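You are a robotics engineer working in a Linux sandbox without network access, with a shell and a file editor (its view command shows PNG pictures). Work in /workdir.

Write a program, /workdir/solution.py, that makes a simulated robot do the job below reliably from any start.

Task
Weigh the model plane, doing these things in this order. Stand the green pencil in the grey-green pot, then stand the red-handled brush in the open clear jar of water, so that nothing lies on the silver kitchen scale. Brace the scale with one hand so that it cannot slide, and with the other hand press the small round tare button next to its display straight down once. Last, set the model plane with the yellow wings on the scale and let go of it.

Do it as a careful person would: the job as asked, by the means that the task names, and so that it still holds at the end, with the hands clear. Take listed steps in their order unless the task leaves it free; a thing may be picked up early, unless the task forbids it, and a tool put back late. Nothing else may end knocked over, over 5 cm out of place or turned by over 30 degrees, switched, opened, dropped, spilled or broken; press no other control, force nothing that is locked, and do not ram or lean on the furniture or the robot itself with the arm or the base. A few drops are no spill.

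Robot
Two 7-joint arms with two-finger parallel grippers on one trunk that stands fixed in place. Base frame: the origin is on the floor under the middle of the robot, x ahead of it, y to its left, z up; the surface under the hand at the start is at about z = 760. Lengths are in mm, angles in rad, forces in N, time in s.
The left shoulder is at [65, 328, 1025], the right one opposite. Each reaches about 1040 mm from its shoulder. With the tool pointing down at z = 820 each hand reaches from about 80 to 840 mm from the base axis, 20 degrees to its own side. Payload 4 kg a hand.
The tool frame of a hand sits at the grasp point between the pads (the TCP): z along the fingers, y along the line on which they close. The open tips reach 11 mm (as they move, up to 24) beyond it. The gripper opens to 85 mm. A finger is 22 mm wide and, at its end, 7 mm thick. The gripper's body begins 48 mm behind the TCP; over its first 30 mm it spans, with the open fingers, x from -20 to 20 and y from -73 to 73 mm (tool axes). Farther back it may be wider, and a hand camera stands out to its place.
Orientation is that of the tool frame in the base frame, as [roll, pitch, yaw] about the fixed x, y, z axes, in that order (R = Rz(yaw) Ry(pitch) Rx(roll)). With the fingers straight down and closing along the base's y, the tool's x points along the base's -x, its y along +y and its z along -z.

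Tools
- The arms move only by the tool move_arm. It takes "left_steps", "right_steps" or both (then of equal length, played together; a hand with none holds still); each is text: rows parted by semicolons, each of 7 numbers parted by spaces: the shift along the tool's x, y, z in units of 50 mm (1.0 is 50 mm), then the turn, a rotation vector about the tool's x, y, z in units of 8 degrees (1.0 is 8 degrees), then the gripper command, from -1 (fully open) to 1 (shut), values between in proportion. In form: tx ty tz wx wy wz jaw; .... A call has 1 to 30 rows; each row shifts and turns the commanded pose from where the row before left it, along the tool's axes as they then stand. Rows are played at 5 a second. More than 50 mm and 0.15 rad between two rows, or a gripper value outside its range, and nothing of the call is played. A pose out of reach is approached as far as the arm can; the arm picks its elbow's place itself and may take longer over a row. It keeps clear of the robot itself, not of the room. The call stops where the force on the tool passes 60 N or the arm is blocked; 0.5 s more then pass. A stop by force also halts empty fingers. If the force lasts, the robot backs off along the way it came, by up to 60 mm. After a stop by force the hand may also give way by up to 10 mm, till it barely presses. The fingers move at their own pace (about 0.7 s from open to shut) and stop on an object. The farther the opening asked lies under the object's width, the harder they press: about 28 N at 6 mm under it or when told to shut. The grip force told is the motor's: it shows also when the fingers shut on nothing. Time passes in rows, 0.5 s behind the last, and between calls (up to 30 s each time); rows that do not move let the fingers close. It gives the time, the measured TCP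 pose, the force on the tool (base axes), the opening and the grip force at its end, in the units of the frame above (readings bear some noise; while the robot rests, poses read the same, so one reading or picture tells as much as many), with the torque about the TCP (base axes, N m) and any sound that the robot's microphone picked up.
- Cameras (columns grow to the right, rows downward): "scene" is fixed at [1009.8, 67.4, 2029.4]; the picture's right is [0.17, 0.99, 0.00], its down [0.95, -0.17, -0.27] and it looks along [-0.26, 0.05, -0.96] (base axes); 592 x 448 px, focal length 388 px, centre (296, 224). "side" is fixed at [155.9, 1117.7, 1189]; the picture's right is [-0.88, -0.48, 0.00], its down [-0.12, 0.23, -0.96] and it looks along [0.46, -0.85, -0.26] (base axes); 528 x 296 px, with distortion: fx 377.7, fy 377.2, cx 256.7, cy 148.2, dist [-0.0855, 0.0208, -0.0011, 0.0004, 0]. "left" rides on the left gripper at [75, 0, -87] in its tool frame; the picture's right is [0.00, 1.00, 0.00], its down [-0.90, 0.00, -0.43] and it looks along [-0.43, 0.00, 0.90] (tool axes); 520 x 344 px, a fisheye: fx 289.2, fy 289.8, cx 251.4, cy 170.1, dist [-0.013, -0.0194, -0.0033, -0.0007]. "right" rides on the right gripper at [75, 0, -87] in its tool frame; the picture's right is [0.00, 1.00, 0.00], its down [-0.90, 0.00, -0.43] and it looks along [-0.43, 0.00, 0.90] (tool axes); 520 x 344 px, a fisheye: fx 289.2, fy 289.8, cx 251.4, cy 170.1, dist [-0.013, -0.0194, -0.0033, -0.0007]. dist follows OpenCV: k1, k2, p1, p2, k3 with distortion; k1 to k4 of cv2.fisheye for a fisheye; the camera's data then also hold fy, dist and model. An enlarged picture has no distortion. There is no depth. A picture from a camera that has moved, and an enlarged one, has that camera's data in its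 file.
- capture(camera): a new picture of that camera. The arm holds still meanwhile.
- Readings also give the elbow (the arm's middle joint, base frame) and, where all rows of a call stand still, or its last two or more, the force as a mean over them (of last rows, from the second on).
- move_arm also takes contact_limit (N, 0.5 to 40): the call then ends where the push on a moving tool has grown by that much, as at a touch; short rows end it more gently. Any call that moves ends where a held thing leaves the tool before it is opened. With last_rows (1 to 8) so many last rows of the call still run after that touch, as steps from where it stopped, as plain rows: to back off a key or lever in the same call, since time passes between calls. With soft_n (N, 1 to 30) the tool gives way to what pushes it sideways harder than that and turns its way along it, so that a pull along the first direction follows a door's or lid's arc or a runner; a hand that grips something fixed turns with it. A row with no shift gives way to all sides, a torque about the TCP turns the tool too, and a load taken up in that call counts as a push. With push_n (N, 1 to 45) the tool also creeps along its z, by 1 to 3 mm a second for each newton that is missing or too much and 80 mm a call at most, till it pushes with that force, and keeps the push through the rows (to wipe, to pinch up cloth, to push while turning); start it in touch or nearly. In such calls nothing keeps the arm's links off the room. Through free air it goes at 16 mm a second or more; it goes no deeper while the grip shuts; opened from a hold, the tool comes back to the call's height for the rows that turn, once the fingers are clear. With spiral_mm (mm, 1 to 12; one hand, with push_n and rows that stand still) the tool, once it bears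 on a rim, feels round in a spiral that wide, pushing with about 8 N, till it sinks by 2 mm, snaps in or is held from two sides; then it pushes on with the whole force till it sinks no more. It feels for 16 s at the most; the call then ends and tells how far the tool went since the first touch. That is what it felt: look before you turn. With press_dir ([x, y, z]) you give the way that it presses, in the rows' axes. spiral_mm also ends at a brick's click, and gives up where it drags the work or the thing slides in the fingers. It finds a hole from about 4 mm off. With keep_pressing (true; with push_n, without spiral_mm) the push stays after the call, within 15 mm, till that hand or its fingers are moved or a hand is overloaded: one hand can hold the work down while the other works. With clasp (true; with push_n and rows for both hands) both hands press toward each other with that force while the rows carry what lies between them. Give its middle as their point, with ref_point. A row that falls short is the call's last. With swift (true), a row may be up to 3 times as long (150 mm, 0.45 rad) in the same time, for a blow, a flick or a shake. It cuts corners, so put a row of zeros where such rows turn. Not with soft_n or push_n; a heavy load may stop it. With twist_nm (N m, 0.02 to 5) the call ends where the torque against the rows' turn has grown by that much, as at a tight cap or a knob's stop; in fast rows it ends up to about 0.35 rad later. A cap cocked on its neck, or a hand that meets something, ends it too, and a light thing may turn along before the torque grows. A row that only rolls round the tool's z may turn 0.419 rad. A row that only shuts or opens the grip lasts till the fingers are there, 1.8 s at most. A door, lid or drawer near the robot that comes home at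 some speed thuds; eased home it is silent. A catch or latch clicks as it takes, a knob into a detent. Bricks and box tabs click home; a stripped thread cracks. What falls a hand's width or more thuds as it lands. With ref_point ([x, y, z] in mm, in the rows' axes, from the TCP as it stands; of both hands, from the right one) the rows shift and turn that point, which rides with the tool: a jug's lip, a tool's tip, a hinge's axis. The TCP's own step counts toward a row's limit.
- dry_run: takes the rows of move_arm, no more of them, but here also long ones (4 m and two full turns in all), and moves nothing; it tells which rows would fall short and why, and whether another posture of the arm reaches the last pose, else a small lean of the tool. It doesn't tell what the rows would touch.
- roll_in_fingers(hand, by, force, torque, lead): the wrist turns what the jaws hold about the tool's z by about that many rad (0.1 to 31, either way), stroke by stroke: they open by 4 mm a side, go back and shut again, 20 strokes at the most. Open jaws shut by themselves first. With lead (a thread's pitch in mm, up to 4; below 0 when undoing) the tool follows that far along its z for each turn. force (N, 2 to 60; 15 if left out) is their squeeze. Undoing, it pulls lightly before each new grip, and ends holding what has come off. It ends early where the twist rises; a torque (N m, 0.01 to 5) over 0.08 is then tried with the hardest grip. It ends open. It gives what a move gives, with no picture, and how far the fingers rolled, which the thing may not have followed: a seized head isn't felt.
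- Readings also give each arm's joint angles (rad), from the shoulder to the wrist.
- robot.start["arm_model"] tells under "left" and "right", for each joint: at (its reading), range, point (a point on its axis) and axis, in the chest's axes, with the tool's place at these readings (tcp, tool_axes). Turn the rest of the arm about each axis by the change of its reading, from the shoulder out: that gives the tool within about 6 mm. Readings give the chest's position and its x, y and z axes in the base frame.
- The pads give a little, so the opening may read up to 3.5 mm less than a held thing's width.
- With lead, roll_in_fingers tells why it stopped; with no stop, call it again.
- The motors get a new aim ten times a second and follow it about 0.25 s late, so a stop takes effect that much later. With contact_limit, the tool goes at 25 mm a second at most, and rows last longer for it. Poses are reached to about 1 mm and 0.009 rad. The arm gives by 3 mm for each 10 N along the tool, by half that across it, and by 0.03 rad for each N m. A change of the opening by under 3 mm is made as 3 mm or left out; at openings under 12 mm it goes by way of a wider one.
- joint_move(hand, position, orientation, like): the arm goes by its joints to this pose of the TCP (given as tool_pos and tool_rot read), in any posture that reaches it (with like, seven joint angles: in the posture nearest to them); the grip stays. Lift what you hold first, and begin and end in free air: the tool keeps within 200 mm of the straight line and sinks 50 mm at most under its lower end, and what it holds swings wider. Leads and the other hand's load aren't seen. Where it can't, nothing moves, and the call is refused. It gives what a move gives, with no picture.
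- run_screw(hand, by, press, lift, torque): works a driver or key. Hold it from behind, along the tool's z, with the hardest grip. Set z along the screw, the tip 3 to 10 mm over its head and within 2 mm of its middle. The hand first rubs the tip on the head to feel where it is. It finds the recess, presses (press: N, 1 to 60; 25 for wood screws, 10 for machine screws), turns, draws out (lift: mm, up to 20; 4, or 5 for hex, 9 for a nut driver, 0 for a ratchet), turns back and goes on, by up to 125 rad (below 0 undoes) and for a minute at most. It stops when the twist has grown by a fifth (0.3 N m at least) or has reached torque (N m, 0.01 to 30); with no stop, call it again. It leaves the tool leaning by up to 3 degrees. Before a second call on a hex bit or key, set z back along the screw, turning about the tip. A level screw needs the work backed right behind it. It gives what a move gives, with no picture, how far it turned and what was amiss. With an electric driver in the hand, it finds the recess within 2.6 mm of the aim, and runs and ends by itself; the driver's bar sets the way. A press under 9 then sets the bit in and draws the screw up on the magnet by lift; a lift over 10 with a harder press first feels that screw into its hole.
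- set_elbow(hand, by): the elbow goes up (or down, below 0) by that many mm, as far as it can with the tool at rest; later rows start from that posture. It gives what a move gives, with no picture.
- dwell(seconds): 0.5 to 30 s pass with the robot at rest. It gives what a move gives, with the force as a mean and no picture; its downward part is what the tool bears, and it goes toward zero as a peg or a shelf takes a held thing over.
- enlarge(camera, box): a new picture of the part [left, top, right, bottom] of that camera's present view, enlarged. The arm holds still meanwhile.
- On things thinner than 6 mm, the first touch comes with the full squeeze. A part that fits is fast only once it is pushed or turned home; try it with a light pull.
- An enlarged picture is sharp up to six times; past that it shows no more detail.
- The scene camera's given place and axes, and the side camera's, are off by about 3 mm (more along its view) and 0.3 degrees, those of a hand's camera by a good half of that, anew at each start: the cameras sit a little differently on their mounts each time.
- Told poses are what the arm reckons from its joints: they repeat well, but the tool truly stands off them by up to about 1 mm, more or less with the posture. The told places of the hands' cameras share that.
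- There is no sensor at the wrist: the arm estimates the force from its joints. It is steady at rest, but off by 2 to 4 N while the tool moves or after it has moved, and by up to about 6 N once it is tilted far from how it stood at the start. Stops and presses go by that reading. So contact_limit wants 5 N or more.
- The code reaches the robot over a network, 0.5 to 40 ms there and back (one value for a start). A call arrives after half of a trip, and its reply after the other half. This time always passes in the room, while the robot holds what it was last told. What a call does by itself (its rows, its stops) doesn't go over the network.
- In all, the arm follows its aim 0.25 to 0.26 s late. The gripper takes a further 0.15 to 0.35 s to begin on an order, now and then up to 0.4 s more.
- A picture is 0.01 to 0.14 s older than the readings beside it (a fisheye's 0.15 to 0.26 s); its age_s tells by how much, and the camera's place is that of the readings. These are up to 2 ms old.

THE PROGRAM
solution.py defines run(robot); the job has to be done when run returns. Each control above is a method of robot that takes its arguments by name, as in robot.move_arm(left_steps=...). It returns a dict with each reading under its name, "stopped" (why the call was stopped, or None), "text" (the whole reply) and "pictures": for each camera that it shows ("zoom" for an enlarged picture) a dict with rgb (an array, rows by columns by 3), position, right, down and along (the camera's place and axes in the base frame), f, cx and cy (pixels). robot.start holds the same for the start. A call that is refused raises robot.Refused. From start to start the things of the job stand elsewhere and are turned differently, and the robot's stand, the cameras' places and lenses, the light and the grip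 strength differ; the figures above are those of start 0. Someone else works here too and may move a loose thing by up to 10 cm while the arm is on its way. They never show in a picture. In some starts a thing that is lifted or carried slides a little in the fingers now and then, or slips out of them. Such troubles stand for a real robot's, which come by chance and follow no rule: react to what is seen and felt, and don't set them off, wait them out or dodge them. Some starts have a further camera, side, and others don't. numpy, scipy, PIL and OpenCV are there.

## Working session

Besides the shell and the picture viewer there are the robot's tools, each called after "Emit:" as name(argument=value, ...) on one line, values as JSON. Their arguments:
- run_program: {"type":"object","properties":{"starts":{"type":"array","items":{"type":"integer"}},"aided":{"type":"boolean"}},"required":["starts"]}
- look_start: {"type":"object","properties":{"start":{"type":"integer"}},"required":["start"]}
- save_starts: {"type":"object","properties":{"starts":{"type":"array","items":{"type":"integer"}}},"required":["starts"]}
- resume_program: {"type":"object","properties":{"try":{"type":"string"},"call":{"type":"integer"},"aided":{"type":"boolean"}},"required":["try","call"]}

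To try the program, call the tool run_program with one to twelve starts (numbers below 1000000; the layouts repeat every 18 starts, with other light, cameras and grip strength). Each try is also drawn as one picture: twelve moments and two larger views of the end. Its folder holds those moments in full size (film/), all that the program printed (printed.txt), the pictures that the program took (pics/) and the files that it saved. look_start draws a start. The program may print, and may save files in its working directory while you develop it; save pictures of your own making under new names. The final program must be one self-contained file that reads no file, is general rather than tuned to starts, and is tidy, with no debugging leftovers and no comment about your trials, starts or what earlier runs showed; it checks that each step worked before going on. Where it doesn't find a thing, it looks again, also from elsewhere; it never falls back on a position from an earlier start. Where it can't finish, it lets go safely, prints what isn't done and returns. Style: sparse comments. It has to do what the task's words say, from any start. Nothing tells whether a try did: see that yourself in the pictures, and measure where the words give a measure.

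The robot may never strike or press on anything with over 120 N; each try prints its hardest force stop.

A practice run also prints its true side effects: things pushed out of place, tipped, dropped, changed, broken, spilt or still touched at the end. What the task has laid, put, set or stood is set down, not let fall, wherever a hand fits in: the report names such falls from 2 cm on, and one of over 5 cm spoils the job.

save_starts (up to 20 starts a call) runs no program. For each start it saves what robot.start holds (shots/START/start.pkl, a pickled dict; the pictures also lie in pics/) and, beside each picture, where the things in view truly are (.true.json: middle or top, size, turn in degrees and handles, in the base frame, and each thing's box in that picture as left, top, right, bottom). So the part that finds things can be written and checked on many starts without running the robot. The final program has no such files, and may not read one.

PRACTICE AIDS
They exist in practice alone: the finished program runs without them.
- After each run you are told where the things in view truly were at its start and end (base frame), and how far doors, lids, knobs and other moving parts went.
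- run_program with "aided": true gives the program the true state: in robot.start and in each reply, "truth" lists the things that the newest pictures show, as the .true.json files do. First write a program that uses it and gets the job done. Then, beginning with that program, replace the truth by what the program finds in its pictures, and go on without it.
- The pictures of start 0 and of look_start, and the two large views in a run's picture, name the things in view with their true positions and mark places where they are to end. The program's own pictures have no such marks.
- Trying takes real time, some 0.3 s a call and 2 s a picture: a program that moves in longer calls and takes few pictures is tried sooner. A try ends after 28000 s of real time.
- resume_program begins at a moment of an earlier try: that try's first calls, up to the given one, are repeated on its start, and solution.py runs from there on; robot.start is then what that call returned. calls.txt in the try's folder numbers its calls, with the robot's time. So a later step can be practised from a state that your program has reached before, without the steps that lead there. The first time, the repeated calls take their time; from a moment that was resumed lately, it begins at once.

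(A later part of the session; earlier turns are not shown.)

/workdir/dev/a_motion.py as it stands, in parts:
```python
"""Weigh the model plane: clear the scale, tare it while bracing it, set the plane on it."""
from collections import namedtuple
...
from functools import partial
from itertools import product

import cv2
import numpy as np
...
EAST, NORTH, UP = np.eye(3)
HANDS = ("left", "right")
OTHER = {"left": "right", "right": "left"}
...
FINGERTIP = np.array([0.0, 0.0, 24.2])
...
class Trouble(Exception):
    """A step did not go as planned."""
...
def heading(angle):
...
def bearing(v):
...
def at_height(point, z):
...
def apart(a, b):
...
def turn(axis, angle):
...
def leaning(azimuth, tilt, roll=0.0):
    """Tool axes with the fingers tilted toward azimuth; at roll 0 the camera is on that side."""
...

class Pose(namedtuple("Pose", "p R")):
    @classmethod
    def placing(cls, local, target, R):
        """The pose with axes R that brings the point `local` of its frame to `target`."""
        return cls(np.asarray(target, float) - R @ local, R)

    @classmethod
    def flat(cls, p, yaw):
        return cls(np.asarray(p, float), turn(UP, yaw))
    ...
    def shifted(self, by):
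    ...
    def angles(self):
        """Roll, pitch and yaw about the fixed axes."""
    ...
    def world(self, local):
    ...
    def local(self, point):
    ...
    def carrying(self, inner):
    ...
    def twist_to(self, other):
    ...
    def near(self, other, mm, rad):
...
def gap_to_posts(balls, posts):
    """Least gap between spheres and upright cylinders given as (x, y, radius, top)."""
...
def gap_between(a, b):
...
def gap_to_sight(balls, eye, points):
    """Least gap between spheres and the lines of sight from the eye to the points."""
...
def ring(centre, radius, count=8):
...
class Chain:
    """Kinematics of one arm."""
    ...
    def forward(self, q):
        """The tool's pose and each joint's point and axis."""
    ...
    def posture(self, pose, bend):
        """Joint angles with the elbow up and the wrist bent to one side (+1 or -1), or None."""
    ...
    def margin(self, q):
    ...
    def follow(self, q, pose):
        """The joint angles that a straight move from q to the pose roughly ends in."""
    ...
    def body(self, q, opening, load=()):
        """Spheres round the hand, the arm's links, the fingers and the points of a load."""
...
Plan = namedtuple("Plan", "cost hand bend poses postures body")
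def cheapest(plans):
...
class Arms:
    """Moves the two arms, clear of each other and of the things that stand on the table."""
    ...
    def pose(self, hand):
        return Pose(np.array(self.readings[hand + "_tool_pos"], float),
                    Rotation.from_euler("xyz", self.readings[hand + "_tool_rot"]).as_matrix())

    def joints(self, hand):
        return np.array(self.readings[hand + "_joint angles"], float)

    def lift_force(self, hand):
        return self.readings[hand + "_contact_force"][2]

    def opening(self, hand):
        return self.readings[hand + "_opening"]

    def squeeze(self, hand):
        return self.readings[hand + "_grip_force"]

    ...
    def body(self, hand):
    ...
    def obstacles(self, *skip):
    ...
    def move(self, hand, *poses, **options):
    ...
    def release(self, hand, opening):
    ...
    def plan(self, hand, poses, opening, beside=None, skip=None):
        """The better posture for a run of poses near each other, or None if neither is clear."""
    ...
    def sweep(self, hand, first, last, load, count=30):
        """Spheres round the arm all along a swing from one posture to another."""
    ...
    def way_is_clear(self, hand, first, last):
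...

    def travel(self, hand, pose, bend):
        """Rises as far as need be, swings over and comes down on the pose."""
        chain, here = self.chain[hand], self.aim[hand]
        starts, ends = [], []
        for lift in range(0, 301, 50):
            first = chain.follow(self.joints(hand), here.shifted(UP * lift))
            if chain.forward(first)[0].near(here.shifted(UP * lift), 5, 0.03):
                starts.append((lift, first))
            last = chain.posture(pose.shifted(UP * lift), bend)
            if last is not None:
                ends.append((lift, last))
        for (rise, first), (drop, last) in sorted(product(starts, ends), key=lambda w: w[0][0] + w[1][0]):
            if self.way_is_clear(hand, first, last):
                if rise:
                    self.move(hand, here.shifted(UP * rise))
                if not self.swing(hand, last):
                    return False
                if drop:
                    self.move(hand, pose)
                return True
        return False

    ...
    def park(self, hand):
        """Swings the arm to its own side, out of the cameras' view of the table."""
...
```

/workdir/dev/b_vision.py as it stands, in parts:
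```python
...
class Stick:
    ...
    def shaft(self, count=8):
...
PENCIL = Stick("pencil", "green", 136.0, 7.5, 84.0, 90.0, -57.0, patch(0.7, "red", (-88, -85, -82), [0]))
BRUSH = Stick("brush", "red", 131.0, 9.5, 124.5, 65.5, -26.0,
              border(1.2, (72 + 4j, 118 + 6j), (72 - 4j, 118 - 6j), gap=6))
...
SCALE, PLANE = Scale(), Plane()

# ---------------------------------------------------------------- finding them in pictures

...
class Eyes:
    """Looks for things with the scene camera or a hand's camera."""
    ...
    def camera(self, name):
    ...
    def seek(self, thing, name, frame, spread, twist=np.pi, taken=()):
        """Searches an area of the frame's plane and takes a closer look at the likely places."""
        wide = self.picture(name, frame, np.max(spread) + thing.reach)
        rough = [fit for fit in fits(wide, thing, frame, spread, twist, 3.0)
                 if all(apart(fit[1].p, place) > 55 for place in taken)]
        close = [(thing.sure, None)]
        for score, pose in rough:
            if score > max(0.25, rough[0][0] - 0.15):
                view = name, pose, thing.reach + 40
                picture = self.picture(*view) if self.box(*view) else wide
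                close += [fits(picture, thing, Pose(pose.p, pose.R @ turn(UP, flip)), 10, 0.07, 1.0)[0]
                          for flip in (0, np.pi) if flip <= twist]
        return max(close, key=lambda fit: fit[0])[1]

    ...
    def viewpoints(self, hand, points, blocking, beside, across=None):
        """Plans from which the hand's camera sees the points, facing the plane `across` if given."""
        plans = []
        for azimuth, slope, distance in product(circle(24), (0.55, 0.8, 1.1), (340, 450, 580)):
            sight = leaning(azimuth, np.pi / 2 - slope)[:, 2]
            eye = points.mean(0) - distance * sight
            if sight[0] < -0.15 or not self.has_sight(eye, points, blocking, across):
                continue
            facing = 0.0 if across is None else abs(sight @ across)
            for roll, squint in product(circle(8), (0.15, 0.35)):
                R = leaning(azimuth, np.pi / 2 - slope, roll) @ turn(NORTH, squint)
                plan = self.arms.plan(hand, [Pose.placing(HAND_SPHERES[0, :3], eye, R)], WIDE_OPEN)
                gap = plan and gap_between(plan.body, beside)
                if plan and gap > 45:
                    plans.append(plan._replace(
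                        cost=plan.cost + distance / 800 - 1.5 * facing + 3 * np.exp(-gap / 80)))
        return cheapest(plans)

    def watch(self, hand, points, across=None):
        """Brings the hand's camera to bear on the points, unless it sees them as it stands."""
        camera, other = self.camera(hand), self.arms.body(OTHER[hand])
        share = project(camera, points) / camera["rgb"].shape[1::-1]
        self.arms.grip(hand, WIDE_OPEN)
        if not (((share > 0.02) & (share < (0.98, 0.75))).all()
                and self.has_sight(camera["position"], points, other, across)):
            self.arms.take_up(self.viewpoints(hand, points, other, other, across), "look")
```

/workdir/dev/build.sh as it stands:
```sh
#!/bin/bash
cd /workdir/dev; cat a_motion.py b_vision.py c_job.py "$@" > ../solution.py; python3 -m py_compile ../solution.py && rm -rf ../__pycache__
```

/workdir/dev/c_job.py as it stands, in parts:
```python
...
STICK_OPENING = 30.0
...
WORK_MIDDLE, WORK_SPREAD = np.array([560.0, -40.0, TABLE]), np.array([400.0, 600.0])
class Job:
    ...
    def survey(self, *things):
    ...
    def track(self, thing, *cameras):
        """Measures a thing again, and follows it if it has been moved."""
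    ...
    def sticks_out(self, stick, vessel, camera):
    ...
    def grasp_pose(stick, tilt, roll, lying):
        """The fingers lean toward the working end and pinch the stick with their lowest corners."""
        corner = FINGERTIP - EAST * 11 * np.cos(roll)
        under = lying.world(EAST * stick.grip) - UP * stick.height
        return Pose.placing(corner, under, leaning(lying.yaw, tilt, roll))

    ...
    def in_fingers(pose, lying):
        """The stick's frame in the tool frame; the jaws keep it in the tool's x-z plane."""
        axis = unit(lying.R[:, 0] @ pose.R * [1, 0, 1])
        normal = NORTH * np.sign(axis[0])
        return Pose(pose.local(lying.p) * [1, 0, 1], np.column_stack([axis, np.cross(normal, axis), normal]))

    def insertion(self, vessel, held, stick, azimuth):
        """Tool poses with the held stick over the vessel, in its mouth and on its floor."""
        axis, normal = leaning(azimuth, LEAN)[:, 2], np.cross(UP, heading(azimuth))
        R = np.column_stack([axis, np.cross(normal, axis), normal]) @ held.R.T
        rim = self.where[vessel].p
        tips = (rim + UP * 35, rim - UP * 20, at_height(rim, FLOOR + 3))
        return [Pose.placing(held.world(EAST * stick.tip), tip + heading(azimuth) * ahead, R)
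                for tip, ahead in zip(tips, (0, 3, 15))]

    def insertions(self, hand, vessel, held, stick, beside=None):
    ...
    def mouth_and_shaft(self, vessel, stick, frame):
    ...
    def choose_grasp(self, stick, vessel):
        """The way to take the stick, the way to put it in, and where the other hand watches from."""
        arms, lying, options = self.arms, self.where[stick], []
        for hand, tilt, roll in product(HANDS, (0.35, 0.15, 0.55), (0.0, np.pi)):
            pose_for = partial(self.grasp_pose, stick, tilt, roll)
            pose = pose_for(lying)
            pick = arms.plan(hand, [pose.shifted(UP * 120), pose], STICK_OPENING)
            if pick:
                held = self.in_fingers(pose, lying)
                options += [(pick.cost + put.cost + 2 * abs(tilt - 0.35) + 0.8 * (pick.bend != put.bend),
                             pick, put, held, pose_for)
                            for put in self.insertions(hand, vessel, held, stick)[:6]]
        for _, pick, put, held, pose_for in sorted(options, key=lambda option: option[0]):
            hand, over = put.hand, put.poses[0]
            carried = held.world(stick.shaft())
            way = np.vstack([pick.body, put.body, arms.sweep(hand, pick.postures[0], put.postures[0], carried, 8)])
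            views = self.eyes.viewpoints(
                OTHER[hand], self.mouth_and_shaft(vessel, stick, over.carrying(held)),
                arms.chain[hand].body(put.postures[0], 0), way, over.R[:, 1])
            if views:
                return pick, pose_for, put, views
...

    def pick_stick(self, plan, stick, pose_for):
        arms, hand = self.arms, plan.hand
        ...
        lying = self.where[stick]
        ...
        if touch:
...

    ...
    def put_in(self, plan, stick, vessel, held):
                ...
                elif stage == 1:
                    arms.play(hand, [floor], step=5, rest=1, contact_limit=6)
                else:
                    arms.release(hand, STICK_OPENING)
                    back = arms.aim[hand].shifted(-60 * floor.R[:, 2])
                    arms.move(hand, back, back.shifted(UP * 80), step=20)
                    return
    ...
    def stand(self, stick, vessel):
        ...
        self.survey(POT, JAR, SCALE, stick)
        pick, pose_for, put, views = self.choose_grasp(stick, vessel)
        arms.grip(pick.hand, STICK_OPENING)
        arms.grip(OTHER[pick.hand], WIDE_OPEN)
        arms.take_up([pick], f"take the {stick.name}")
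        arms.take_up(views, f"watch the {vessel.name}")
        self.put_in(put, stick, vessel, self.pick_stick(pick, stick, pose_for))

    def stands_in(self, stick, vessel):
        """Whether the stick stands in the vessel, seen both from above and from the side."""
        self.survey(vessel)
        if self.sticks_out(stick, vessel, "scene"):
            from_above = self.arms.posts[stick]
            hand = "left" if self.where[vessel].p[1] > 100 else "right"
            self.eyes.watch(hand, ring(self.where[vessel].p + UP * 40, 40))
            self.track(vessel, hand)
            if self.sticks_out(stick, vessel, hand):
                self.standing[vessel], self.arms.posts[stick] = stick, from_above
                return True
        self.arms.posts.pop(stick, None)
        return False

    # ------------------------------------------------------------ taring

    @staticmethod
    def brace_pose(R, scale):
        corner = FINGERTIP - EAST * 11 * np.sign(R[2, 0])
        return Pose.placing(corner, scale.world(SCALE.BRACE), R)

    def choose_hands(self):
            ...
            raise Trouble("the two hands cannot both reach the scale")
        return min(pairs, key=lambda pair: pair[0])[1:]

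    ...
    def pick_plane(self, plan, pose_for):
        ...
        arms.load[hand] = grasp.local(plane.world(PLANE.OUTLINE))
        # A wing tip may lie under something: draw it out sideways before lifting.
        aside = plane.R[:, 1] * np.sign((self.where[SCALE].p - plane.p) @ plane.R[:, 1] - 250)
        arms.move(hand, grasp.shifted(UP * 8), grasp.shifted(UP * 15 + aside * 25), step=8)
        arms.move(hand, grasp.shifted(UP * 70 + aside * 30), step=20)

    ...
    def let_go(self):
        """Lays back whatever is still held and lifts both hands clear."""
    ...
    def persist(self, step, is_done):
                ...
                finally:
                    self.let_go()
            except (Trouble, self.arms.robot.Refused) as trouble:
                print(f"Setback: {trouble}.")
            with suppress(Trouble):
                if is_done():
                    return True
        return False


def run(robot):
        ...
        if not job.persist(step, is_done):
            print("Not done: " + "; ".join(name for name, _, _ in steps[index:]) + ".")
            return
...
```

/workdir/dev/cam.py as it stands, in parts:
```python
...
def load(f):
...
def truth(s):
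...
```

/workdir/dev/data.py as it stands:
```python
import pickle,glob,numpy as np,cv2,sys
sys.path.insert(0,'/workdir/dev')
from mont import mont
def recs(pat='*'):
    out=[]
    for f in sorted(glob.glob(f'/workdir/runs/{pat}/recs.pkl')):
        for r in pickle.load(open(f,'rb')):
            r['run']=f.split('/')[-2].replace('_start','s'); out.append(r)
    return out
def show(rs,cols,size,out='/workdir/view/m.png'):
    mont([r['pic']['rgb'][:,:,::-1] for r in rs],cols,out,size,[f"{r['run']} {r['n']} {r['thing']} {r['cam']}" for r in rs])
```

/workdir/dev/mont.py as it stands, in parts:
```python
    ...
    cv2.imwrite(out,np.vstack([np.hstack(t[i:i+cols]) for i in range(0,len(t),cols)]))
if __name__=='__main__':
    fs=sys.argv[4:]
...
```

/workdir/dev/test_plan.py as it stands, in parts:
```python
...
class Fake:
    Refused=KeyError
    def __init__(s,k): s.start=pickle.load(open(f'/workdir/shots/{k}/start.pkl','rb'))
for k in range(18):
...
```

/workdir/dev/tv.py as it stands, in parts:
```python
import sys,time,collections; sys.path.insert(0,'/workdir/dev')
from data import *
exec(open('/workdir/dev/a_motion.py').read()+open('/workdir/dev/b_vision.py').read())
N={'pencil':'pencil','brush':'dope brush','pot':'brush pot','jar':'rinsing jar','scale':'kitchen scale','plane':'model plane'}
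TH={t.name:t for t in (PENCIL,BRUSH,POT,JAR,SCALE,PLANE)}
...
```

```bash
cd /workdir && python3 - <<'E'
def sub(s,a,b):
    assert s.count(a)==1,(s.count(a),a); return s.replace(a,b)
s=open('dev/c_job.py').read()
s=sub(s,'normal = NORTH * np.sign(axis[0])','normal = -NORTH * np.sign(axis[0])')
s=sub(s,'''        return [Pose.placing(held.world(EAST * stick.tip), tip + heading(azimuth) * ahead, R)
                for tip, ahead in zip(tips, (0, 3, 15))]
''','''        over, mouth, floor = (Pose.placing(held.world(EAST * stick.tip), tip + heading(azimuth) * ahead, R)
                              for tip, ahead in zip(tips, (0, 3, 15)))
        short = max(rim[2] + 3 - floor.world(lowest_corner(R))[2], 0)
        if short > 14:
            raise Trouble(f"the {stick.name} is held too near its end")
        return [over, mouth, floor.shifted(UP * short)]
''')
s=sub(s,'''        corner = FINGERTIP - EAST * 11 * np.cos(roll)
        under = lying.world(EAST * stick.grip) - UP * stick.height
        return Pose.placing(corner, under, leaning(lying.yaw, tilt, roll))''','''        R = leaning(lying.yaw, tilt, roll)
        return Pose.placing(lowest_corner(R), lying.world([stick.grip, 0, -stick.height]), R)''')
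s=sub(s,'''        corner = FINGERTIP - EAST * 11 * np.sign(R[2, 0])
        return Pose.placing(corner, scale.world(SCALE.BRACE), R)''','''        return Pose.placing(lowest_corner(R), scale.world(SCALE.BRACE), R)''')
s=sub(s,'''        # A wing tip may lie under something: draw it out sideways before lifting.
        aside = plane.R[:, 1] * np.sign((self.where[SCALE].p - plane.p) @ plane.R[:, 1] - 250)
        arms.move(hand, grasp.shifted(UP * 8), grasp.shifted(UP * 15 + aside * 25), step=8)
        arms.move(hand, grasp.shifted(UP * 70 + aside * 30), step=20)''','''        # The outer wing tip may touch something: draw it away before lifting.
        aside = 10 * plane.R[:, 1] * np.sign(plane.local(WORK_MIDDLE)[1])
        arms.move(hand, grasp.shifted(UP * 4), grasp.shifted(UP * 8 + aside), step=6)
        arms.move(hand, grasp.shifted(UP * 70 + aside), step=20)''')
s=sub(s,'''                    arms.release(hand, STICK_OPENING)
''','''                    arms.release(hand, STICK_OPENING)
                    self.standing[vessel] = stick
''')
a=s.index('    def stands_in('); b=s.index('    # ------------------------------------------------------------ taring')
s=s[:a]+'''    def stands_in(self, stick, vessel):
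        """Whether the stick stands in the vessel; one view alone could show it lying behind."""
        self.survey(vessel)
        signs = (vessel in self.standing) + self.sticks_out(stick, vessel, "scene")
        for hand, views_left in (("right", 2), ("left", 1)):
            if signs < 2 <= signs + views_left:
                with suppress(Trouble):
                    rim = self.where[vessel].p
                    self.arms.park(OTHER[hand])
                    self.eyes.watch(hand, np.vstack([ring(rim + UP * 50, 50), rim - UP * 60]))
                    self.track(vessel, hand)
                    signs += self.sticks_out(stick, vessel, hand)
        if signs < 2:
            self.standing.pop(vessel, None)
            self.arms.posts.pop(stick, None)
        else:
            self.standing[vessel] = stick
        return vessel in self.standing

'''+s[b:]
a=s.index('            try:\n                try:'); b=s.index('                if is_done():')
s=s[:a]+'''            try:
                self.let_go()
                step()
            except Trouble as trouble:
                print(f"Setback: {trouble}.")
            with suppress(Trouble):
                self.let_go()
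'''+s[b:]
open('dev/c_job.py','w').write(s)
s=open('dev/a_motion.py').read()
s=sub(s,'class Pose(','''def lowest_corner(R):
    """The lowest point of the fingertips, in the tool frame, for a tool with these axes."""
    return FINGERTIP - EAST * 11 * np.sign(R[2, 0])


class Pose(''')
open('dev/a_motion.py','w').write(s)
s=open('dev/b_vision.py').read()
s=sub(s,'(0.15, 0.35)):','(0.2, 0.4)):')
s=sub(s,'if plan and gap > 45:','if plan and gap > 45 and gap_to_sight(plan.body[1:], eye, points) > 0:')
open('dev/b_vision.py','w').write(s)
E
cat > dev/d_log.py <<'E'


# ---- dev: call log
import pickle as _pk, time as _tm, builtins as _bi
_N={'pencil':'pencil','brush':'dope brush','pot':'brush pot','jar':'rinsing jar','scale':'kitchen scale','plane':'model plane'}
def _true(thing):
    t=SPY.truth[_N[thing.name]]; c=np.array(t['centre']); y=np.radians(t['yaw'])
    if thing is PENCIL: return Pose.flat(c+heading(y)*3,y)
    if thing is BRUSH: return Pose.flat(c-heading(y)*29.5,y)
    if thing is PLANE: return Pose.flat(at_height(c-heading(y+np.pi/2)*59,t['foot_top_z'][0]+12),y+np.pi/2)
    return Pose.flat(at_height(c,t['foot_top_z'][1]),y)
class _Spy:
    def __init__(s, robot):
        s._r=robot; s.start=robot.start; s.Refused=robot.Refused; s.f=open('log.txt','w'); s.n=0; s.truth={}; s.recs=[]; s.cam=None
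        s._t(robot.start)
    def _t(s,rep):
        for t in rep.get('truth',[]) or []:
            o=s.truth.get(t['name'])
            if o and t['name'] in (*_N.values(),'paste glass','wheel on a stick') and np.linalg.norm(np.subtract(o['centre'],t['centre']))>2.5:
                s.say('      truth',t['name'],t['centre'],t.get('yaw'),t.get('tilt'))
            s.truth[t['name']]=t
    def say(s,*a): _bi.print(*a,file=s.f,flush=True)
    def __getattr__(s,name):
        def call(**k):
            try: rep=getattr(s._r,name)(**k)
            except s.Refused as e:
                s.say('REFUSED',name,str(k)[:100],e); raise
            s.n+=1
            if name in('enlarge','capture'): s.say(s.n,name,*k.values()); s.cam=k['camera']
            else:
                h=k.get('hand') or ('left' if 'left_steps' in k or name=='dwell' else 'right')
                ex=[l for l in rep['text'].split('\n') if not l.startswith(('left_','right_','chest','clock')) and 'joints allow' not in l]
                s.say(s.n,rep['clock'],name,h,{a:b for a,b in k.items() if a in('contact_limit','push_n')} or '',rep[h+'_tool_pos'],'F',rep[h+'_contact_force'],'op',rep[h+'_opening'],rep[h+'_grip_force'],np.round(rep[h+'_joint angles'],1).tolist() if name=='joint_move' else '',rep['stopped'] or '',ex or '')
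            s._t(rep)
            return rep
        return call
def print(*a): _bi.print(*a); SPY.say('PRINT',*a)
_fits=fits
def fits(picture,thing,frame,spread,twist,step):
    out=_fits(picture,thing,frame,spread,twist,step)
    SPY.say('    fit',thing.name,np.max(spread),[round(o[0],2) for o in out[:1+2*(step>1)]],out[0][1].p.round().tolist())
    SPY.recs.append(dict(kind='fit',thing=thing.name,cam=SPY.cam,pic=picture,truth=dict(SPY.truth),n=SPY.n,frame=tuple(frame),spread=spread,twist=twist,step=step,score=out[0][0],pose=tuple(out[0][1])))
    return out
_lean=lean_in
def lean_in(picture,stick,vessel,rim):
    out=_lean(picture,stick,vessel,rim)
    SPY.say('    lean',stick.name,None if out is None else out[-1].round().tolist())
    SPY.recs.append(dict(kind='lean',thing=stick.name,cam=SPY.cam,pic=picture,truth=dict(SPY.truth),n=SPY.n,rim=rim))
    return out
_rem=Job.remember
def _remember(self,thing,pose):
    P=_rem(self,thing,pose)
    if _N[thing.name] in SPY.truth:
        T=_true(thing); d=T.local(P.p); a=0 if isinstance(thing,Vessel) else np.degrees(T.twist_to(P)[2])
        bad=np.linalg.norm(d)>(17 if SPY.cam=='scene' else 8) or abs(a)>3
        SPY.say('    BAD' if bad else '    err',thing.name,SPY.cam,d.round().tolist(),round(a,1))
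    return P
Job.remember=_remember
_lih=Job.look_in_hand
def _look_in_hand(self,stick,hand,held):
    H=_lih(self,stick,hand,held); c=self.arms.pose(hand).world(H.world(EAST*(stick.tip-stick.butt)/2))
    t=SPY.truth.get(_N[stick.name])
    SPY.say('    inhand',stick.name,'change',held.local(H.p)[:2].round().tolist(),round(np.degrees(held.twist_to(H)[2])),'err',t and (c-t['centre']).round().tolist())
    return H
Job.look_in_hand=_look_in_hand
_run=run
def run(robot):
    global SPY
    SPY=_Spy(robot); t=_tm.time()
    try: _run(SPY)
    finally:
        _pk.dump(SPY.recs,open('recs.pkl','wb')); SPY.say('real',round(_tm.time()-t),'cpu',round(_tm.process_time()))
E
cat > dev/fake.py <<'E'
import pickle,sys,os,traceback,time
sys.path.insert(0,'/workdir/dev')
exec(''.join(open('/workdir/dev/'+f).read() for f in ('a_motion.py','b_vision.py','c_job.py','d_log.py')))
from cam import truth
cv2.setNumThreads(1)
class Fake:
    Refused=KeyError
    def __init__(s,n):
        k=n%18; rng=np.random.default_rng(n)
        s.start=pickle.load(open(f'/workdir/shots/{k}/start.pkl','rb')); s.T={a:b for a,b in truth(k).items() if a in _N.values()}
        s.note=''
        if n>=18:
            for _ in range(99):
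                name=rng.choice(list(s.T)); c=np.array(s.T[name]['centre'])+heading(rng.uniform(0,7))*rng.uniform(50,100)
                rad={'pencil':0,'dope brush':0,'brush pot':45,'rinsing jar':42,'kitchen scale':110,'model plane':150}
                if c[0]>240+rad[name] and c[1]>-480 and all(apart(c,t['centre'])>rad[name]+rad[m] for m,t in s.T.items() if m!=name and rad[m] and rad[name]): break
            s.T[name]=dict(s.T[name],centre=list(c)); s.note=f'{name} {c[:2].round()}'
        s.start['truth']=list(s.T.values()); s.r=dict(s.start); s.c={h:Chain(s.start,h) for h in HANDS}; s.k=0; s.t=0
    def P(s,h): return Pose(np.array(s.r[h+'_tool_pos']),Rotation.from_euler('xyz',s.r[h+'_tool_rot']).as_matrix())
    def set(s,h,P,q):
        s.r[h+'_tool_pos']=P.p.round(1).tolist(); s.r[h+'_tool_rot']=P.angles(); s.r[h+'_joint angles']=list(q); s.r['text']='click'; s.r['truth']=list(s.T.values()); return dict(s.r)
    def joint_move(s,hand,position,orientation,like):
        s.t+=np.abs(np.subtract(like,s.r[hand+'_joint angles'])).max()/.35
        return s.set(hand,Pose(np.array(position),Rotation.from_euler('xyz',orientation).as_matrix()),like)
    def dwell(s,seconds): return dict(s.r)
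    def move_arm(s,**k):
        h='left' if 'left_steps' in k else 'right'; P=s.P(h); q=np.array(s.r[h+'_joint angles'])
        for i,row in enumerate(k[h+'_steps'].split(';')):
            v=np.array(row.split(),float); P=Pose(P.p+P.R@v[:3]*50,P.R@turn(np.radians(v[3:6]*8),1)); s.t+=.2
            if i%4==3: q=s.c[h].follow(q,P)
        q=s.c[h].follow(q,P)
        if s.c[h].margin(q)<0 or not s.c[h].forward(q)[0].near(P,5,.05): s.note+=f' LIMIT@{SPY.n}'
        o=(1-v[6])*42.5
        s.r[h+'_opening'],s.r[h+'_grip_force']=(7,20) if o<1 and s.k<2 else (36,12) if 30.5<o<32 else (o,0)
        s.r[h+'_contact_force']=[0,0,10*('push_n' in k)]
        if 'contact_limit' in k: s.k+=1; s.az=bearing(P.R[:,2]); AZ.append(s.az)
        return s.set(h,P,q)
    def capture(s,camera): return dict(pictures=s.start['pictures'])
    def enlarge(s,camera,box): return dict(pictures={'zoom':s.start['pictures'][camera]})
Arms.touch_down=lambda s,h,d: s.aim[h].shifted(-3*UP)
Eyes.confirm=Eyes.seek=lambda s,thing,*a,**k:_true(thing)
Job.look_in_hand=lambda s,st,h,held:held
Job.is_weighed=lambda s:[s.arms.park(h) for h in HANDS] and F.k>2
def lean_in(p,stick,vessel,rim):
    az=AZ[stick is BRUSH] if len(AZ)>(stick is BRUSH) else None
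    if az is None: return None
    ax=leaning(az,np.pi-.52)[:,2]
    return rim+heading(az)*(vessel.mouth-3)+np.linspace(0,stick.tip+stick.butt-(vessel.height-5)/ax[2],5)[:,None]*ax
ATTEMPTS=2
def one(k):
    global F,AZ,print
    os.makedirs(f'/tmp/f/{k}',exist_ok=True); os.chdir(f'/tmp/f/{k}'); AZ=[]; out=[]; t=time.time()
    print=lambda *a: (out.append(a[0]),SPY.say('PRINT',*a))
    F=Fake(k)
    try: run(F)
    except Exception as e: out.append(repr(e)+str([f.name+str(f.lineno) for f in traceback.extract_tb(e.__traceback__)][3:]))
    _bi.print(k,F.note,SPY.n,'sim',round(F.t),'cpu',round(time.time()-t),*[o for o in dict.fromkeys(out) if not o.startswith(('Done','Not done'))],flush=True)
if __name__=='__main__':
    from multiprocessing import Pool
    Pool(2).map(one,list(map(int,sys.argv[1:])),1)
E
export OMP_NUM_THREADS=1 OPENBLAS_NUM_THREADS=1; time python3 dev/fake.py $(seq 0 17)
```

```text
0  15 sim 41 cpu 3 Setback: no arm can get into place to watch the pot.
1  57 sim 104 cpu 9 Setback: no arm can get into place to look.
2  45 sim 90 cpu 12 Setback: no arm can get into place to look.
3  51 sim 113 cpu 6 Setback: no arm can get into place to look.
4  41 sim 80 cpu 2 Setback: no arm can get into place to look.
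5  44 sim 85 cpu 4 Setback: no arm can get into place to look.
6  48 sim 112 cpu 6 Setback: no arm can get into place to look.
8  22 sim 47 cpu 4 Setback: no arm can get into place to watch the pot.
9  44 sim 96 cpu 4 Setback: no arm can get into place to look.
7  49 sim 107 cpu 14 Setback: no arm can get into place to look.
11  45 sim 98 cpu 5 Setback: no arm can get into place to look.
12  48 sim 102 cpu 7 Setback: no arm can get into place to look.
10  56 sim 91 cpu 15 Setback: no arm can get into place to look.
13  50 sim 122 cpu 3 Setback: no arm can get into place to look.
14  57 sim 120 cpu 3 Setback: no arm can get into place to look.
15  48 sim 85 cpu 5 Setback: no arm can get into place to look.
16  49 sim 122 cpu 3 Setback: no arm can get into place to look.
17  44 sim 110 cpu 4 Setback: no arm can get into place to look.
real	0m55.724s
user	1m47.116s
sys	0m0.133s
```

```bash
cd /workdir && cat > dev/ed.py <<'E'
def edit(f,*pairs):
    p='/workdir/dev/'+f; s=open(p).read()
    for a,b in zip(pairs[::2],pairs[1::2]):
        if isinstance(a,tuple):
            i=s.index(a[0]); j=s.index(a[1],i) if a[1] else len(s); s=s[:i]+b+s[j:]
        else:
            assert s.count(a)==1,(s.count(a),a); s=s.replace(a,b)
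    open(p,'w').write(s)
E
cd dev; python3 - <<'E'
from ed import edit
edit('b_vision.py','''        camera, other = self.camera(hand), self.arms.body(OTHER[hand])
''','''        camera, other = self.camera(hand), self.arms.body(OTHER[hand])
        blocking = other[other[:, 3] > 20]
''','points, other, across)):','points, blocking, across)):','points, other, other, across)','points, blocking, other, across)')
E
cat > /tmp/a.py <<'E'
src=open('/workdir/dev/fake.py').read().split("if __name__")[0]
exec(src)
np.set_printoptions(precision=2,suppress=True,linewidth=170)
ot=Arms.take_up
def tu(self,plans,purpose):
    try: return ot(self,plans,purpose)
    except Trouble:
        _bi.print(purpose,len(plans),self.obstacles())
        for p in cheapest(plans)[:4]:
            h=p.hand; _bi.print(h,p.cost,p.bend,p.poses[0].p,p.postures[0],'from',self.joints(h),'other',self.aim[OTHER[h]].p)
            for lift in (0,100,200):
                q=self.chain[h].posture(p.poses[0].shifted(UP*lift),p.bend)
                if q is None: continue
                sw=self.sweep(h,self.joints(h),q,self.load[h]); _bi.print('   ',lift,gap_to_posts(sw,self.obstacles()),(sw[:,2]-sw[:,3]).min(),gap_between(sw,self.body(OTHER[h])))
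        raise
Arms.take_up=tu; ATTEMPTS=1
for k in sys.argv[1:]: one(int(k))
E
cp /tmp/a.py dbg.py; python3 dbg.py 0 8
```

```text
watch the pot 1 [[   0.    0.   70. 2200.]
 [ 364.   -4.   38.  870.]
 [ 523. -120.   34.  848.]]
right 3.4473988196642305 1 [ 221.95  -31.46 1078.8 ] [ 1.46 -0.2  -0.    2.08  0.52  0.97  0.78] from [-1.3   0.1  -0.    1.6  -0.    1.5   1.13] other [395.6  257.96 924.65]
    0 5.710621066229123 966.9000000000001 234.89613947222853
    100 5.674048126689968 966.9000000000001 256.7580694362987
    200 5.652049710057739 966.9000000000001 261.46171183751625
0  9 sim 26 cpu 1 Setback: no arm can get into place to watch the pot.
watch the pot 2 [[   0.    0.   70. 2200.]
 [ 427. -266.   38.  870.]
 [ 499. -437.   34.  848.]]
left 2.762892288360625 1 [ 172.14   26.45 1164.31] [ 1.27 -0.51  0.    2.1   0.08  0.78  1.99] from [-1.3   0.1   0.    1.6  -0.    1.5   1.31] other [412.84 -19.55 924.51]
    0 16.828885731938172 966.7999999999997 -19.976074326201015
    100 16.81967624209767 966.7999999999997 -35.993808939061935
    200 16.81029719421113 966.7999999999997 8.1360337901138
left 3.0074287224463587 1 [ 184.06   37.08 1182.45] [ 1.7  -0.55  0.    2.14  0.69  0.94  1.28] from [-1.3   0.1   0.    1.6  -0.    1.5   1.31] other [412.84 -19.55 924.51]
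    0 17.252088568715223 966.7999999999997 -10.869204878315301
    100 17.196926739874243 966.7999999999997 -20.999316103915746
    200 17.157015125280353 966.7999999999997 25.60906912616815
8  12 sim 30 cpu 2 Setback: no arm can get into place to watch the pot.
```

```bash
cd /workdir/dev; python3 - <<'E'
from ed import edit
edit('b_vision.py','sight[0] < -0.15','sight[0] < -0.5')
edit('c_job.py',('        for _, pick, put, held, pose_for in sorted(options','    def pick_stick'),'''        watched = []
        for cost, pick, put, held, pose_for in sorted(options, key=itemgetter(0)):
            hand, over = put.hand, put.poses[0]
            way = np.vstack([pick.body, put.body, arms.sweep(hand, arms.joints(hand), pick.postures[0], (), 6),
                             arms.sweep(hand, pick.postures[0], put.postures[0], held.world(stick.shaft()), 8)])
            views = self.eyes.viewpoints(
                OTHER[hand], self.mouth_and_shaft(vessel, stick, over.carrying(held)),
                arms.chain[hand].body(put.postures[0], 0), way, over.R[:, 1])
            view = next(filter(arms.route_to, views[:6]), None)
            if view:
                watched.append((cost + 0.6 * view.cost, pick, pose_for, put, view))
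            if len(watched) == 8:
                break
        if not watched:
            raise Trouble(f"no arm can take the {stick.name} to the {vessel.name}")
        return min(watched, key=itemgetter(0))[1:]

''',
'''        pick, pose_for, put, views = self.choose_grasp(stick, vessel)''','''        pick, pose_for, put, view = self.choose_grasp(stick, vessel)''',
'''        arms.take_up([pick], f"take the {stick.name}")
        arms.take_up(views, f"watch the {vessel.name}")
''','''        arms.take_up([view], f"watch the {vessel.name}")
        arms.take_up([pick], f"take the {stick.name}")
''','insertions(hand, vessel, held, stick)[:6]]','insertions(hand, vessel, held, stick)]',
'key=lambda pair: pair[0]','key=itemgetter(0)','key=lambda option: option[0]','key=itemgetter(0)')
edit('b_vision.py','key=lambda fit: fit[0]','key=itemgetter(0)')
edit('a_motion.py','from itertools import product\n','from itertools import product\nfrom operator import itemgetter\n',
('    def travel(',None),'''    def route_to(self, plan):
        """How far to rise, the posture to swing to and how far to come down; None if no way is clear."""
        chain, here = self.chain[plan.hand], self.aim[plan.hand]
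        starts, ends = [], []
        for lift in range(0, 301, 50):
            first = chain.follow(self.joints(plan.hand), here.shifted(UP * lift))
            if chain.forward(first)[0].near(here.shifted(UP * lift), 5, 0.03):
                starts.append((lift, first))
            last = chain.posture(plan.poses[0].shifted(UP * lift), plan.bend)
            if last is not None:
                ends.append((lift, last))
        for (rise, first), (drop, last) in sorted(product(starts, ends), key=lambda w: w[0][0] + w[1][0]):
            if self.way_is_clear(plan.hand, first, last):
                return rise, last, drop
        return None

    def take_up(self, plans, purpose):
        """Goes to the first pose of the best plan that there is a way to."""
        for plan in cheapest(plans)[:8]:
            rise, posture, drop = self.route_to(plan) or (0, None, 0)
            if rise:
                self.move(plan.hand, self.aim[plan.hand].shifted(UP * rise))
            if posture is not None and self.swing(plan.hand, posture):
                if drop:
                    self.move(plan.hand, plan.poses[0])
                return plan
        raise Trouble(f"no arm can get into place to {purpose}")

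    def park(self, hand):
        """Swings the arm to its own side, out of the cameras' view of the table."""
        if not self.parked[hand]:
            chain, roll = self.chain[hand], self.joints(hand)[6]
            swing = np.sign(chain.shoulder[1]) * 1.3 * chain.signs[0]
            postures = [np.array([swing, lift, 0, 1.6, 0, 1.5, last]) for lift in (0.1, -0.15)
                        for last in (roll - roll.clip(-1.2, 1.2), roll.clip(-2.6, 2.6))]
            self.take_up([Plan(rank, hand, 1, [chain.forward(q)[0]], [q], None)
                          for rank, q in enumerate(postures)], "rest")
            self.parked[hand] = True

''')
E
export OMP_NUM_THREADS=1 OPENBLAS_NUM_THREADS=1; time python3 fake.py $(seq 0 17)
```

```text
0  84 sim 135 cpu 9
1  90 sim 141 cpu 13
2  86 sim 137 cpu 21
3  88 sim 141 cpu 19
5  83 sim 139 cpu 10
4  83 sim 139 cpu 14
6  89 sim 158 cpu 10
7  89 sim 142 cpu 20
9  85 sim 129 cpu 10
8  92 sim 158 cpu 24
11  83 sim 135 cpu 10
12  88 sim 144 cpu 12
10  92 sim 141 cpu 27
13  84 sim 138 cpu 11
14  84 sim 136 cpu 8
16  84 sim 136 cpu 8
15  84 sim 140 cpu 12
17  84 sim 131 cpu 10
real	2m8.849s
user	4m6.141s
sys	0m0.335s
```

```bash
cd /workdir
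dev/build.sh d_log.py; (export OMP_NUM_THREADS=1 OPENBLAS_NUM_THREADS=1; python3 dev/fake.py $(seq 18 71) > /tmp/fake.txt 2>&1 &) ; echo
```

```text
(no output)
```

Emit:
run_program(starts=[3,8,9,10,11,12], aided=true)

```text
start 3: the program ran to its end; ended at 272 s after 168 calls; force stops 0; side effects: none; picture: runs/011_start3/film.png
truly, at the start (base frame, mm): pencil middle [420.0, 45.0, 782.0], turned -60.0 degrees; brush pot middle [524.0, -246.0, 815.0], turned -49.0 degrees; model stand middle [1152.0, 224.0, 789.0], turned 148.0 degrees; dope brush middle [473.0, 82.0, 783.0], turned -60.0 degrees; rinsing jar middle [466.0, -352.0, 804.0], turned 93.0 degrees; kitchen scale middle [430.0, 51.0, 769.0], turned -60.0 degrees; kitchen scale tare button middle [391.0, -28.0, 779.0], slid to -0.0 (shut 0.0, open 2.0); model plane middle [754.0, 362.0, 793.0], turned -58.0 degrees; tissue scrap middle [605.0, 209.0, 780.0], its own corners [[578.0, 196.0, 793.0], [630.0, 213.0, 801.0], [629.0, 227.0, 768.0], [579.0, 211.0, 761.0]], 41% lying open; wheel on a stick middle [607.0, 208.0, 776.0], turned 17.0 degrees; wheel middle [606.0, 253.0, 761.0], turned -70.0 degrees; tissue scrap middle [614.0, 246.0, 762.0], its own corners [[603.0, 282.0, 762.0], [574.0, 249.0, 761.0], [631.0, 212.0, 760.0], [650.0, 242.0, 761.0]], 100% lying open; tissue square middle [611.0, 389.0, 761.0], its own corners [[574.0, 432.0, 760.0], [575.0, 347.0, 760.0], [649.0, 350.0, 760.0], [646.0, 427.0, 760.0]], 100% lying open; rudder middle [605.0, 397.0, 761.0], turned -88.0 degrees
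truly, at the end (base frame, mm): pencil middle [531.0, -256.0, 841.0], turned 135.0 degrees; brush pot middle [524.0, -246.0, 815.0], turned -49.0 degrees; model stand middle [1152.0, 224.0, 789.0], turned 148.0 degrees; dope brush middle [459.0, -372.0, 846.0], turned 75.0 degrees; rinsing jar middle [466.0, -352.0, 804.0], turned 93.0 degrees; kitchen scale middle [430.0, 51.0, 769.0], turned -60.0 degrees; kitchen scale tare button middle [391.0, -28.0, 779.0], slid to -0.0 (shut 0.0, open 2.0); model plane middle [466.0, 85.0, 811.0], turned -46.0 degrees
truly, parts that move: kitchen scale tare button slides from 0 (shut) to 2 (open) mm: -0 at the start, -0 to 2 on the way, -0 at the end; water mister trigger turns from 0 (shut) to 20 (open) degrees: -0 at the start, -0 to -0 on the way, -0 at the end; dial turns from 0 (shut) to 355 (open) degrees: 0 at the start, 0 to 0 on the way, 0 at the end
Done: the plane lies on the tared scale.

start 8: the program ran to its end; ended at 547 s after 447 calls; force stops 0; side effects: none; picture: runs/011_start8/film.png
truly, at the start (base frame, mm): pencil middle [429.0, -70.0, 782.0], turned -73.0 degrees; brush pot middle [427.0, -266.0, 815.0], turned 13.0 degrees; model stand middle [1183.0, 122.0, 789.0], turned 70.0 degrees; dope brush middle [489.0, -46.0, 783.0], turned -73.0 degrees; rinsing jar middle [499.0, -437.0, 804.0], turned -123.0 degrees; kitchen scale middle [440.0, -66.0, 769.0], turned -73.0 degrees; kitchen scale tare button middle [384.0, -134.0, 779.0], slid to -0.0 (shut 0.0, open 2.0); model plane middle [804.0, 262.0, 793.0], turned -58.0 degrees; tissue scrap middle [655.0, 109.0, 780.0], its own corners [[628.0, 96.0, 793.0], [680.0, 113.0, 801.0], [679.0, 127.0, 768.0],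 [629.0, 111.0, 761.0]], 41% lying open; wheel on a stick middle [657.0, 108.0, 776.0], turned 17.0 degrees
truly, at the end (base frame, mm): pencil middle [432.0, -277.0, 841.0], turned 124.0 degrees; brush pot middle [427.0, -266.0, 815.0], turned 13.0 degrees; model stand middle [1183.0, 122.0, 789.0], turned 70.0 degrees; dope brush middle [478.0, -50.0, 783.0], turned -68.0 degrees; rinsing jar middle [499.0, -437.0, 804.0], turned -123.0 degrees; kitchen scale middle [440.0, -66.0, 769.0], turned -73.0 degrees; kitchen scale tare button middle [384.0, -134.0, 779.0], slid to -0.0 (shut 0.0, open 2.0); model plane middle [804.0, 262.0, 793.0], turned -58.0 degrees; tail tissue middle [775.0, -365.0, 760.0], its own corners [[738.0, -293.0, 760.0], [751.0, -443.0, 760.0], [811.0, -437.0, 760.0], [798.0, -288.0, 760.0]], 100% lying open; wing tissue middle [670.0, -375.0, 760.0], its own corners [[638.0, -285.0, 760.0], [628.0, -460.0, 760.0], [702.0, -464.0, 760.0], [712.0, -289.0, 760.0]], 100% lying open; dial middle [900.0, -300.0, 808.0], turned to 0.0 degrees (shut 0.0, open 355.0); steel block middle [875.0, -400.0, 767.0], turned -82.0 degrees; steel block middle [885.0, -445.0, 767.0], turned -94.0 degrees; kitchen timer middle [900.0, -300.0, 777.0], turned -110.0 degrees; water mister trigger middle [909.0, -121.0, 940.0], turned to -0.0 degrees (shut 0.0, open 20.0); steel block middle [945.0, -415.0, 767.0], turned -5.0 degrees
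truly, parts that move: kitchen scale tare button slides from 0 (shut) to 2 (open) mm: -0 at the start, -0 to -0 on the way, -0 at the end; water mister trigger turns from 0 (shut) to 20 (open) degrees: -0 at the start, -0 to -0 on the way, -0 at the end; desk fan vanes turns from 0 (shut) to 180 (open) degrees: -0 at the start, -0 to -0 on the way, -0 at the end; dial turns from 0 (shut) to 355 (open) degrees: 0 at the start, 0 to 0 on the way, 0 at the end; desk fan speed dial turns from 0 (shut) to 120 (open) degrees: 0 at the start, 0 to 0 on the way, 0 at the end
Setback: the jar has been moved out of sight.
Setback: the jar has been moved out of sight.
Setback: the jar has been moved out of sight.
Setback: the jar has been moved out of sight.
Setback: the jar has been moved out of sight.
Setback: the jar has been moved out of sight.
Not done: stand the brush in the jar; tare the scale; set the plane on the scale.

start 9: the program ran to its end; ended at 236 s after 165 calls; force stops 0; side effects: none; picture: runs/011_start9/film.png
truly, at the start (base frame, mm): pencil middle [474.0, 135.0, 782.0], turned -113.0 degrees; brush pot middle [554.0, -222.0, 815.0], turned -159.0 degrees; model stand middle [1231.0, 287.0, 789.0], turned 7.0 degrees; dope brush middle [536.0, 114.0, 783.0], turned -113.0 degrees; rinsing jar middle [376.0, -440.0, 804.0], turned -40.0 degrees; kitchen scale middle [485.0, 130.0, 769.0], turned -113.0 degrees; kitchen scale tare button middle [398.0, 114.0, 779.0], slid to -0.0 (shut 0.0, open 2.0); model plane middle [804.0, 262.0, 793.0], turned -58.0 degrees
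truly, at the end (base frame, mm): pencil middle [564.0, -228.0, 841.0], turned 154.0 degrees; brush pot middle [554.0, -222.0, 815.0], turned -159.0 degrees; model stand middle [1231.0, 287.0, 789.0], turned 7.0 degrees; dope brush middle [374.0, -461.0, 847.0], turned 95.0 degrees; rinsing jar middle [376.0, -440.0, 804.0], turned -40.0 degrees; kitchen scale middle [485.0, 130.0, 769.0], turned -113.0 degrees; kitchen scale tare button middle [398.0, 114.0, 779.0], slid to -0.0 (shut 0.0, open 2.0); model plane middle [508.0, 152.0, 811.0], turned -22.0 degrees
truly, parts that move: kitchen scale tare button slides from 0 (shut) to 2 (open) mm: -0 at the start, -0 to 2 on the way, -0 at the end; water mister trigger turns from 0 (shut) to 20 (open) degrees: -0 at the start, -0 to -0 on the way, -0 at the end; dial turns from 0 (shut) to 355 (open) degrees: 0 at the start, 0 to 0 on the way, 0 at the end
Done: the plane lies on the tared scale.

start 10: the program ran to its end; ended at 270 s after 168 calls; force stops 0; side effects: none; picture: runs/011_start10/film.png
truly, at the start (base frame, mm): pencil middle [418.0, 28.0, 782.0], turned -75.0 degrees; brush pot middle [571.0, -385.0, 815.0], turned -49.0 degrees; model stand middle [1234.0, 312.0, 789.0], turned -8.0 degrees; dope brush middle [480.0, 49.0, 783.0], turned -75.0 degrees; rinsing jar middle [645.0, -148.0, 804.0], turned -102.0 degrees; kitchen scale middle [430.0, 31.0, 769.0], turned -75.0 degrees; kitchen scale tare button middle [371.0, -35.0, 779.0], slid to -0.0 (shut 0.0, open 2.0); model plane middle [854.0, 312.0, 793.0], turned -58.0 degrees
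truly, at the end (base frame, mm): pencil middle [578.0, -395.0, 841.0], turned 124.0 degrees; brush pot middle [571.0, -385.0, 815.0], turned -49.0 degrees; model stand middle [1234.0, 312.0, 789.0], turned -8.0 degrees; dope brush middle [662.0, -159.0, 847.0], turned 149.0 degrees; rinsing jar middle [645.0, -148.0, 804.0], turned -102.0 degrees; kitchen scale middle [430.0, 31.0, 769.0], turned -75.0 degrees; kitchen scale tare button middle [371.0, -35.0, 779.0], slid to -0.0 (shut 0.0, open 2.0); model plane middle [472.0, 54.0, 811.0], turned -59.0 degrees
truly, parts that move: kitchen scale tare button slides from 0 (shut) to 2 (open) mm: -0 at the start, -0 to 2 on the way, -0 at the end; water mister trigger turns from 0 (shut) to 20 (open) degrees: -0 at the start, -0 to -0 on the way, -0 at the end; dial turns from 0 (shut) to 355 (open) degrees: 0 at the start, 0 to 0 on the way, 0 at the end
Done: the plane lies on the tared scale.

start 11: the program ran to its end; ended at 377 s after 265 calls; force stops 0; side effects: none; picture: runs/011_start11/film.png
truly, at the start (base frame, mm): pencil middle [480.0, 264.0, 782.0], turned -64.0 degrees; brush pot middle [597.0, -120.0, 815.0], turned -92.0 degrees; model stand middle [1177.0, 390.0, 789.0], turned -82.0 degrees; dope brush middle [537.0, 296.0, 783.0], turned -64.0 degrees; rinsing jar middle [443.0, -150.0, 804.0], turned 57.0 degrees; kitchen scale middle [491.0, 269.0, 769.0], turned -64.0 degrees; kitchen scale tare button middle [445.0, 193.0, 779.0], slid to -0.0 (shut 0.0, open 2.0); model plane middle [854.0, 312.0, 793.0], turned -58.0 degrees
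truly, at the end (base frame, mm): pencil middle [472.0, 264.0, 782.0], turned -68.0 degrees; brush pot middle [597.0, -120.0, 815.0], turned -92.0 degrees; model stand middle [1177.0, 390.0, 789.0], turned -82.0 degrees; dope brush middle [537.0, 296.0, 783.0], turned -64.0 degrees; rinsing jar middle [443.0, -150.0, 804.0], turned 57.0 degrees; kitchen scale middle [491.0, 269.0, 769.0], turned -64.0 degrees; kitchen scale tare button middle [445.0, 193.0, 779.0], slid to -0.0 (shut 0.0, open 2.0); model plane middle [854.0, 312.0, 793.0], turned -58.0 degrees; wing tissue middle [720.0, -325.0, 760.0], its own corners [[688.0, -235.0, 760.0], [678.0, -410.0, 760.0], [752.0, -414.0, 760.0], [762.0, -239.0, 760.0]], 100% lying open; wing frame middle [730.0, -120.0, 762.0], turned -86.0 degrees; tail tissue middle [825.0, -315.0, 760.0], its own corners [[788.0, -243.0, 760.0], [801.0, -393.0, 760.0], [861.0, -387.0, 760.0], [848.0, -238.0, 760.0]], 100% lying open; tailplane frame middle [825.0, -120.0, 761.0], turned -95.0 degrees; dial middle [950.0, -250.0, 808.0], turned to 0.0 degrees (shut 0.0, open 355.0)
truly, parts that move: kitchen scale tare button slides from 0 (shut) to 2 (open) mm: -0 at the start, -0 to -0 on the way, -0 at the end; water mister trigger turns from 0 (shut) to 20 (open) degrees: -0 at the start, -0 to -0 on the way, -0 at the end; dial turns from 0 (shut) to 355 (open) degrees: 0 at the start, 0 to 0 on the way, 0 at the end
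Setback: the pencil cannot be seen in the fingers.
Setback: it slipped out of the fingers.
Setback: the pencil cannot be seen in the fingers.
Setback: the pencil cannot be seen in the fingers.
Setback: the pencil cannot be seen in the fingers.
Setback: the pencil cannot be seen in the fingers.
Not done: stand the pencil in the pot; stand the brush in the jar; tare the scale; set the plane on the scale.

start 12: the program ran to its end; ended at 294 s after 200 calls; force stops 0; side effects: none; picture: runs/011_start12/film.png
truly, at the start (base frame, mm): pencil middle [396.0, -16.0, 782.0], turned -100.0 degrees; brush pot middle [521.0, -286.0, 815.0], turned -91.0 degrees; model stand middle [1168.0, 411.0, 789.0], turned -59.0 degrees; dope brush middle [461.0, -22.0, 783.0], turned -100.0 degrees; rinsing jar middle [568.0, -51.0, 804.0], turned -9.0 degrees; kitchen scale middle [408.0, -18.0, 769.0], turned -100.0 degrees; kitchen scale tare button middle [327.0, -53.0, 779.0], slid to -0.0 (shut 0.0, open 2.0); model plane middle [804.0, 362.0, 793.0], turned -58.0 degrees; tissue scrap middle [655.0, 209.0, 780.0], its own corners [[628.0, 196.0, 793.0], [680.0, 213.0, 801.0], [679.0, 227.0, 768.0], [629.0, 211.0, 761.0]], 41% lying open; wheel on a stick middle [657.0, 208.0, 776.0], turned 17.0 degrees; cocktail stick middle [667.0, 179.0, 769.0], turned 17.0 degrees; wheel middle [656.0, 253.0, 761.0], turned -70.0 degrees; tissue scrap middle [664.0, 246.0, 762.0], its own corners [[653.0, 282.0, 762.0], [624.0, 249.0, 761.0], [681.0, 212.0, 760.0], [700.0, 242.0, 761.0]], 100% lying open; wing tissue middle [670.0, -275.0, 760.0], its own corners [[638.0, -185.0, 760.0], [628.0, -360.0, 760.0], [702.0, -364.0, 760.0], [712.0, -189.0,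 760.0]], 100% lying open
truly, at the end (base frame, mm): pencil middle [519.0, -298.0, 841.0], turned 85.0 degrees; brush pot middle [521.0, -286.0, 815.0], turned -91.0 degrees; model stand middle [1168.0, 411.0, 789.0], turned -59.0 degrees; dope brush middle [589.0, -46.0, 847.0], turned -164.0 degrees; rinsing jar middle [568.0, -51.0, 804.0], turned -9.0 degrees; kitchen scale middle [408.0, -18.0, 769.0], turned -100.0 degrees; kitchen scale tare button middle [327.0, -53.0, 779.0], slid to -0.0 (shut 0.0, open 2.0); model plane middle [449.0, 3.0, 811.0], turned -46.0 degrees
truly, parts that move: kitchen scale tare button slides from 0 (shut) to 2 (open) mm: -0 at the start, -0 to 2 on the way, -0 at the end; dial turns from 0 (shut) to 355 (open) degrees: 0 at the start, 0 to 0 on the way, 0 at the end; water mister trigger turns from 0 (shut) to 20 (open) degrees: -0 at the start, -0 to -0 on the way, -0 at the end
Setback: it slipped out of the fingers.
Done: the plane lies on the tared scale.
```

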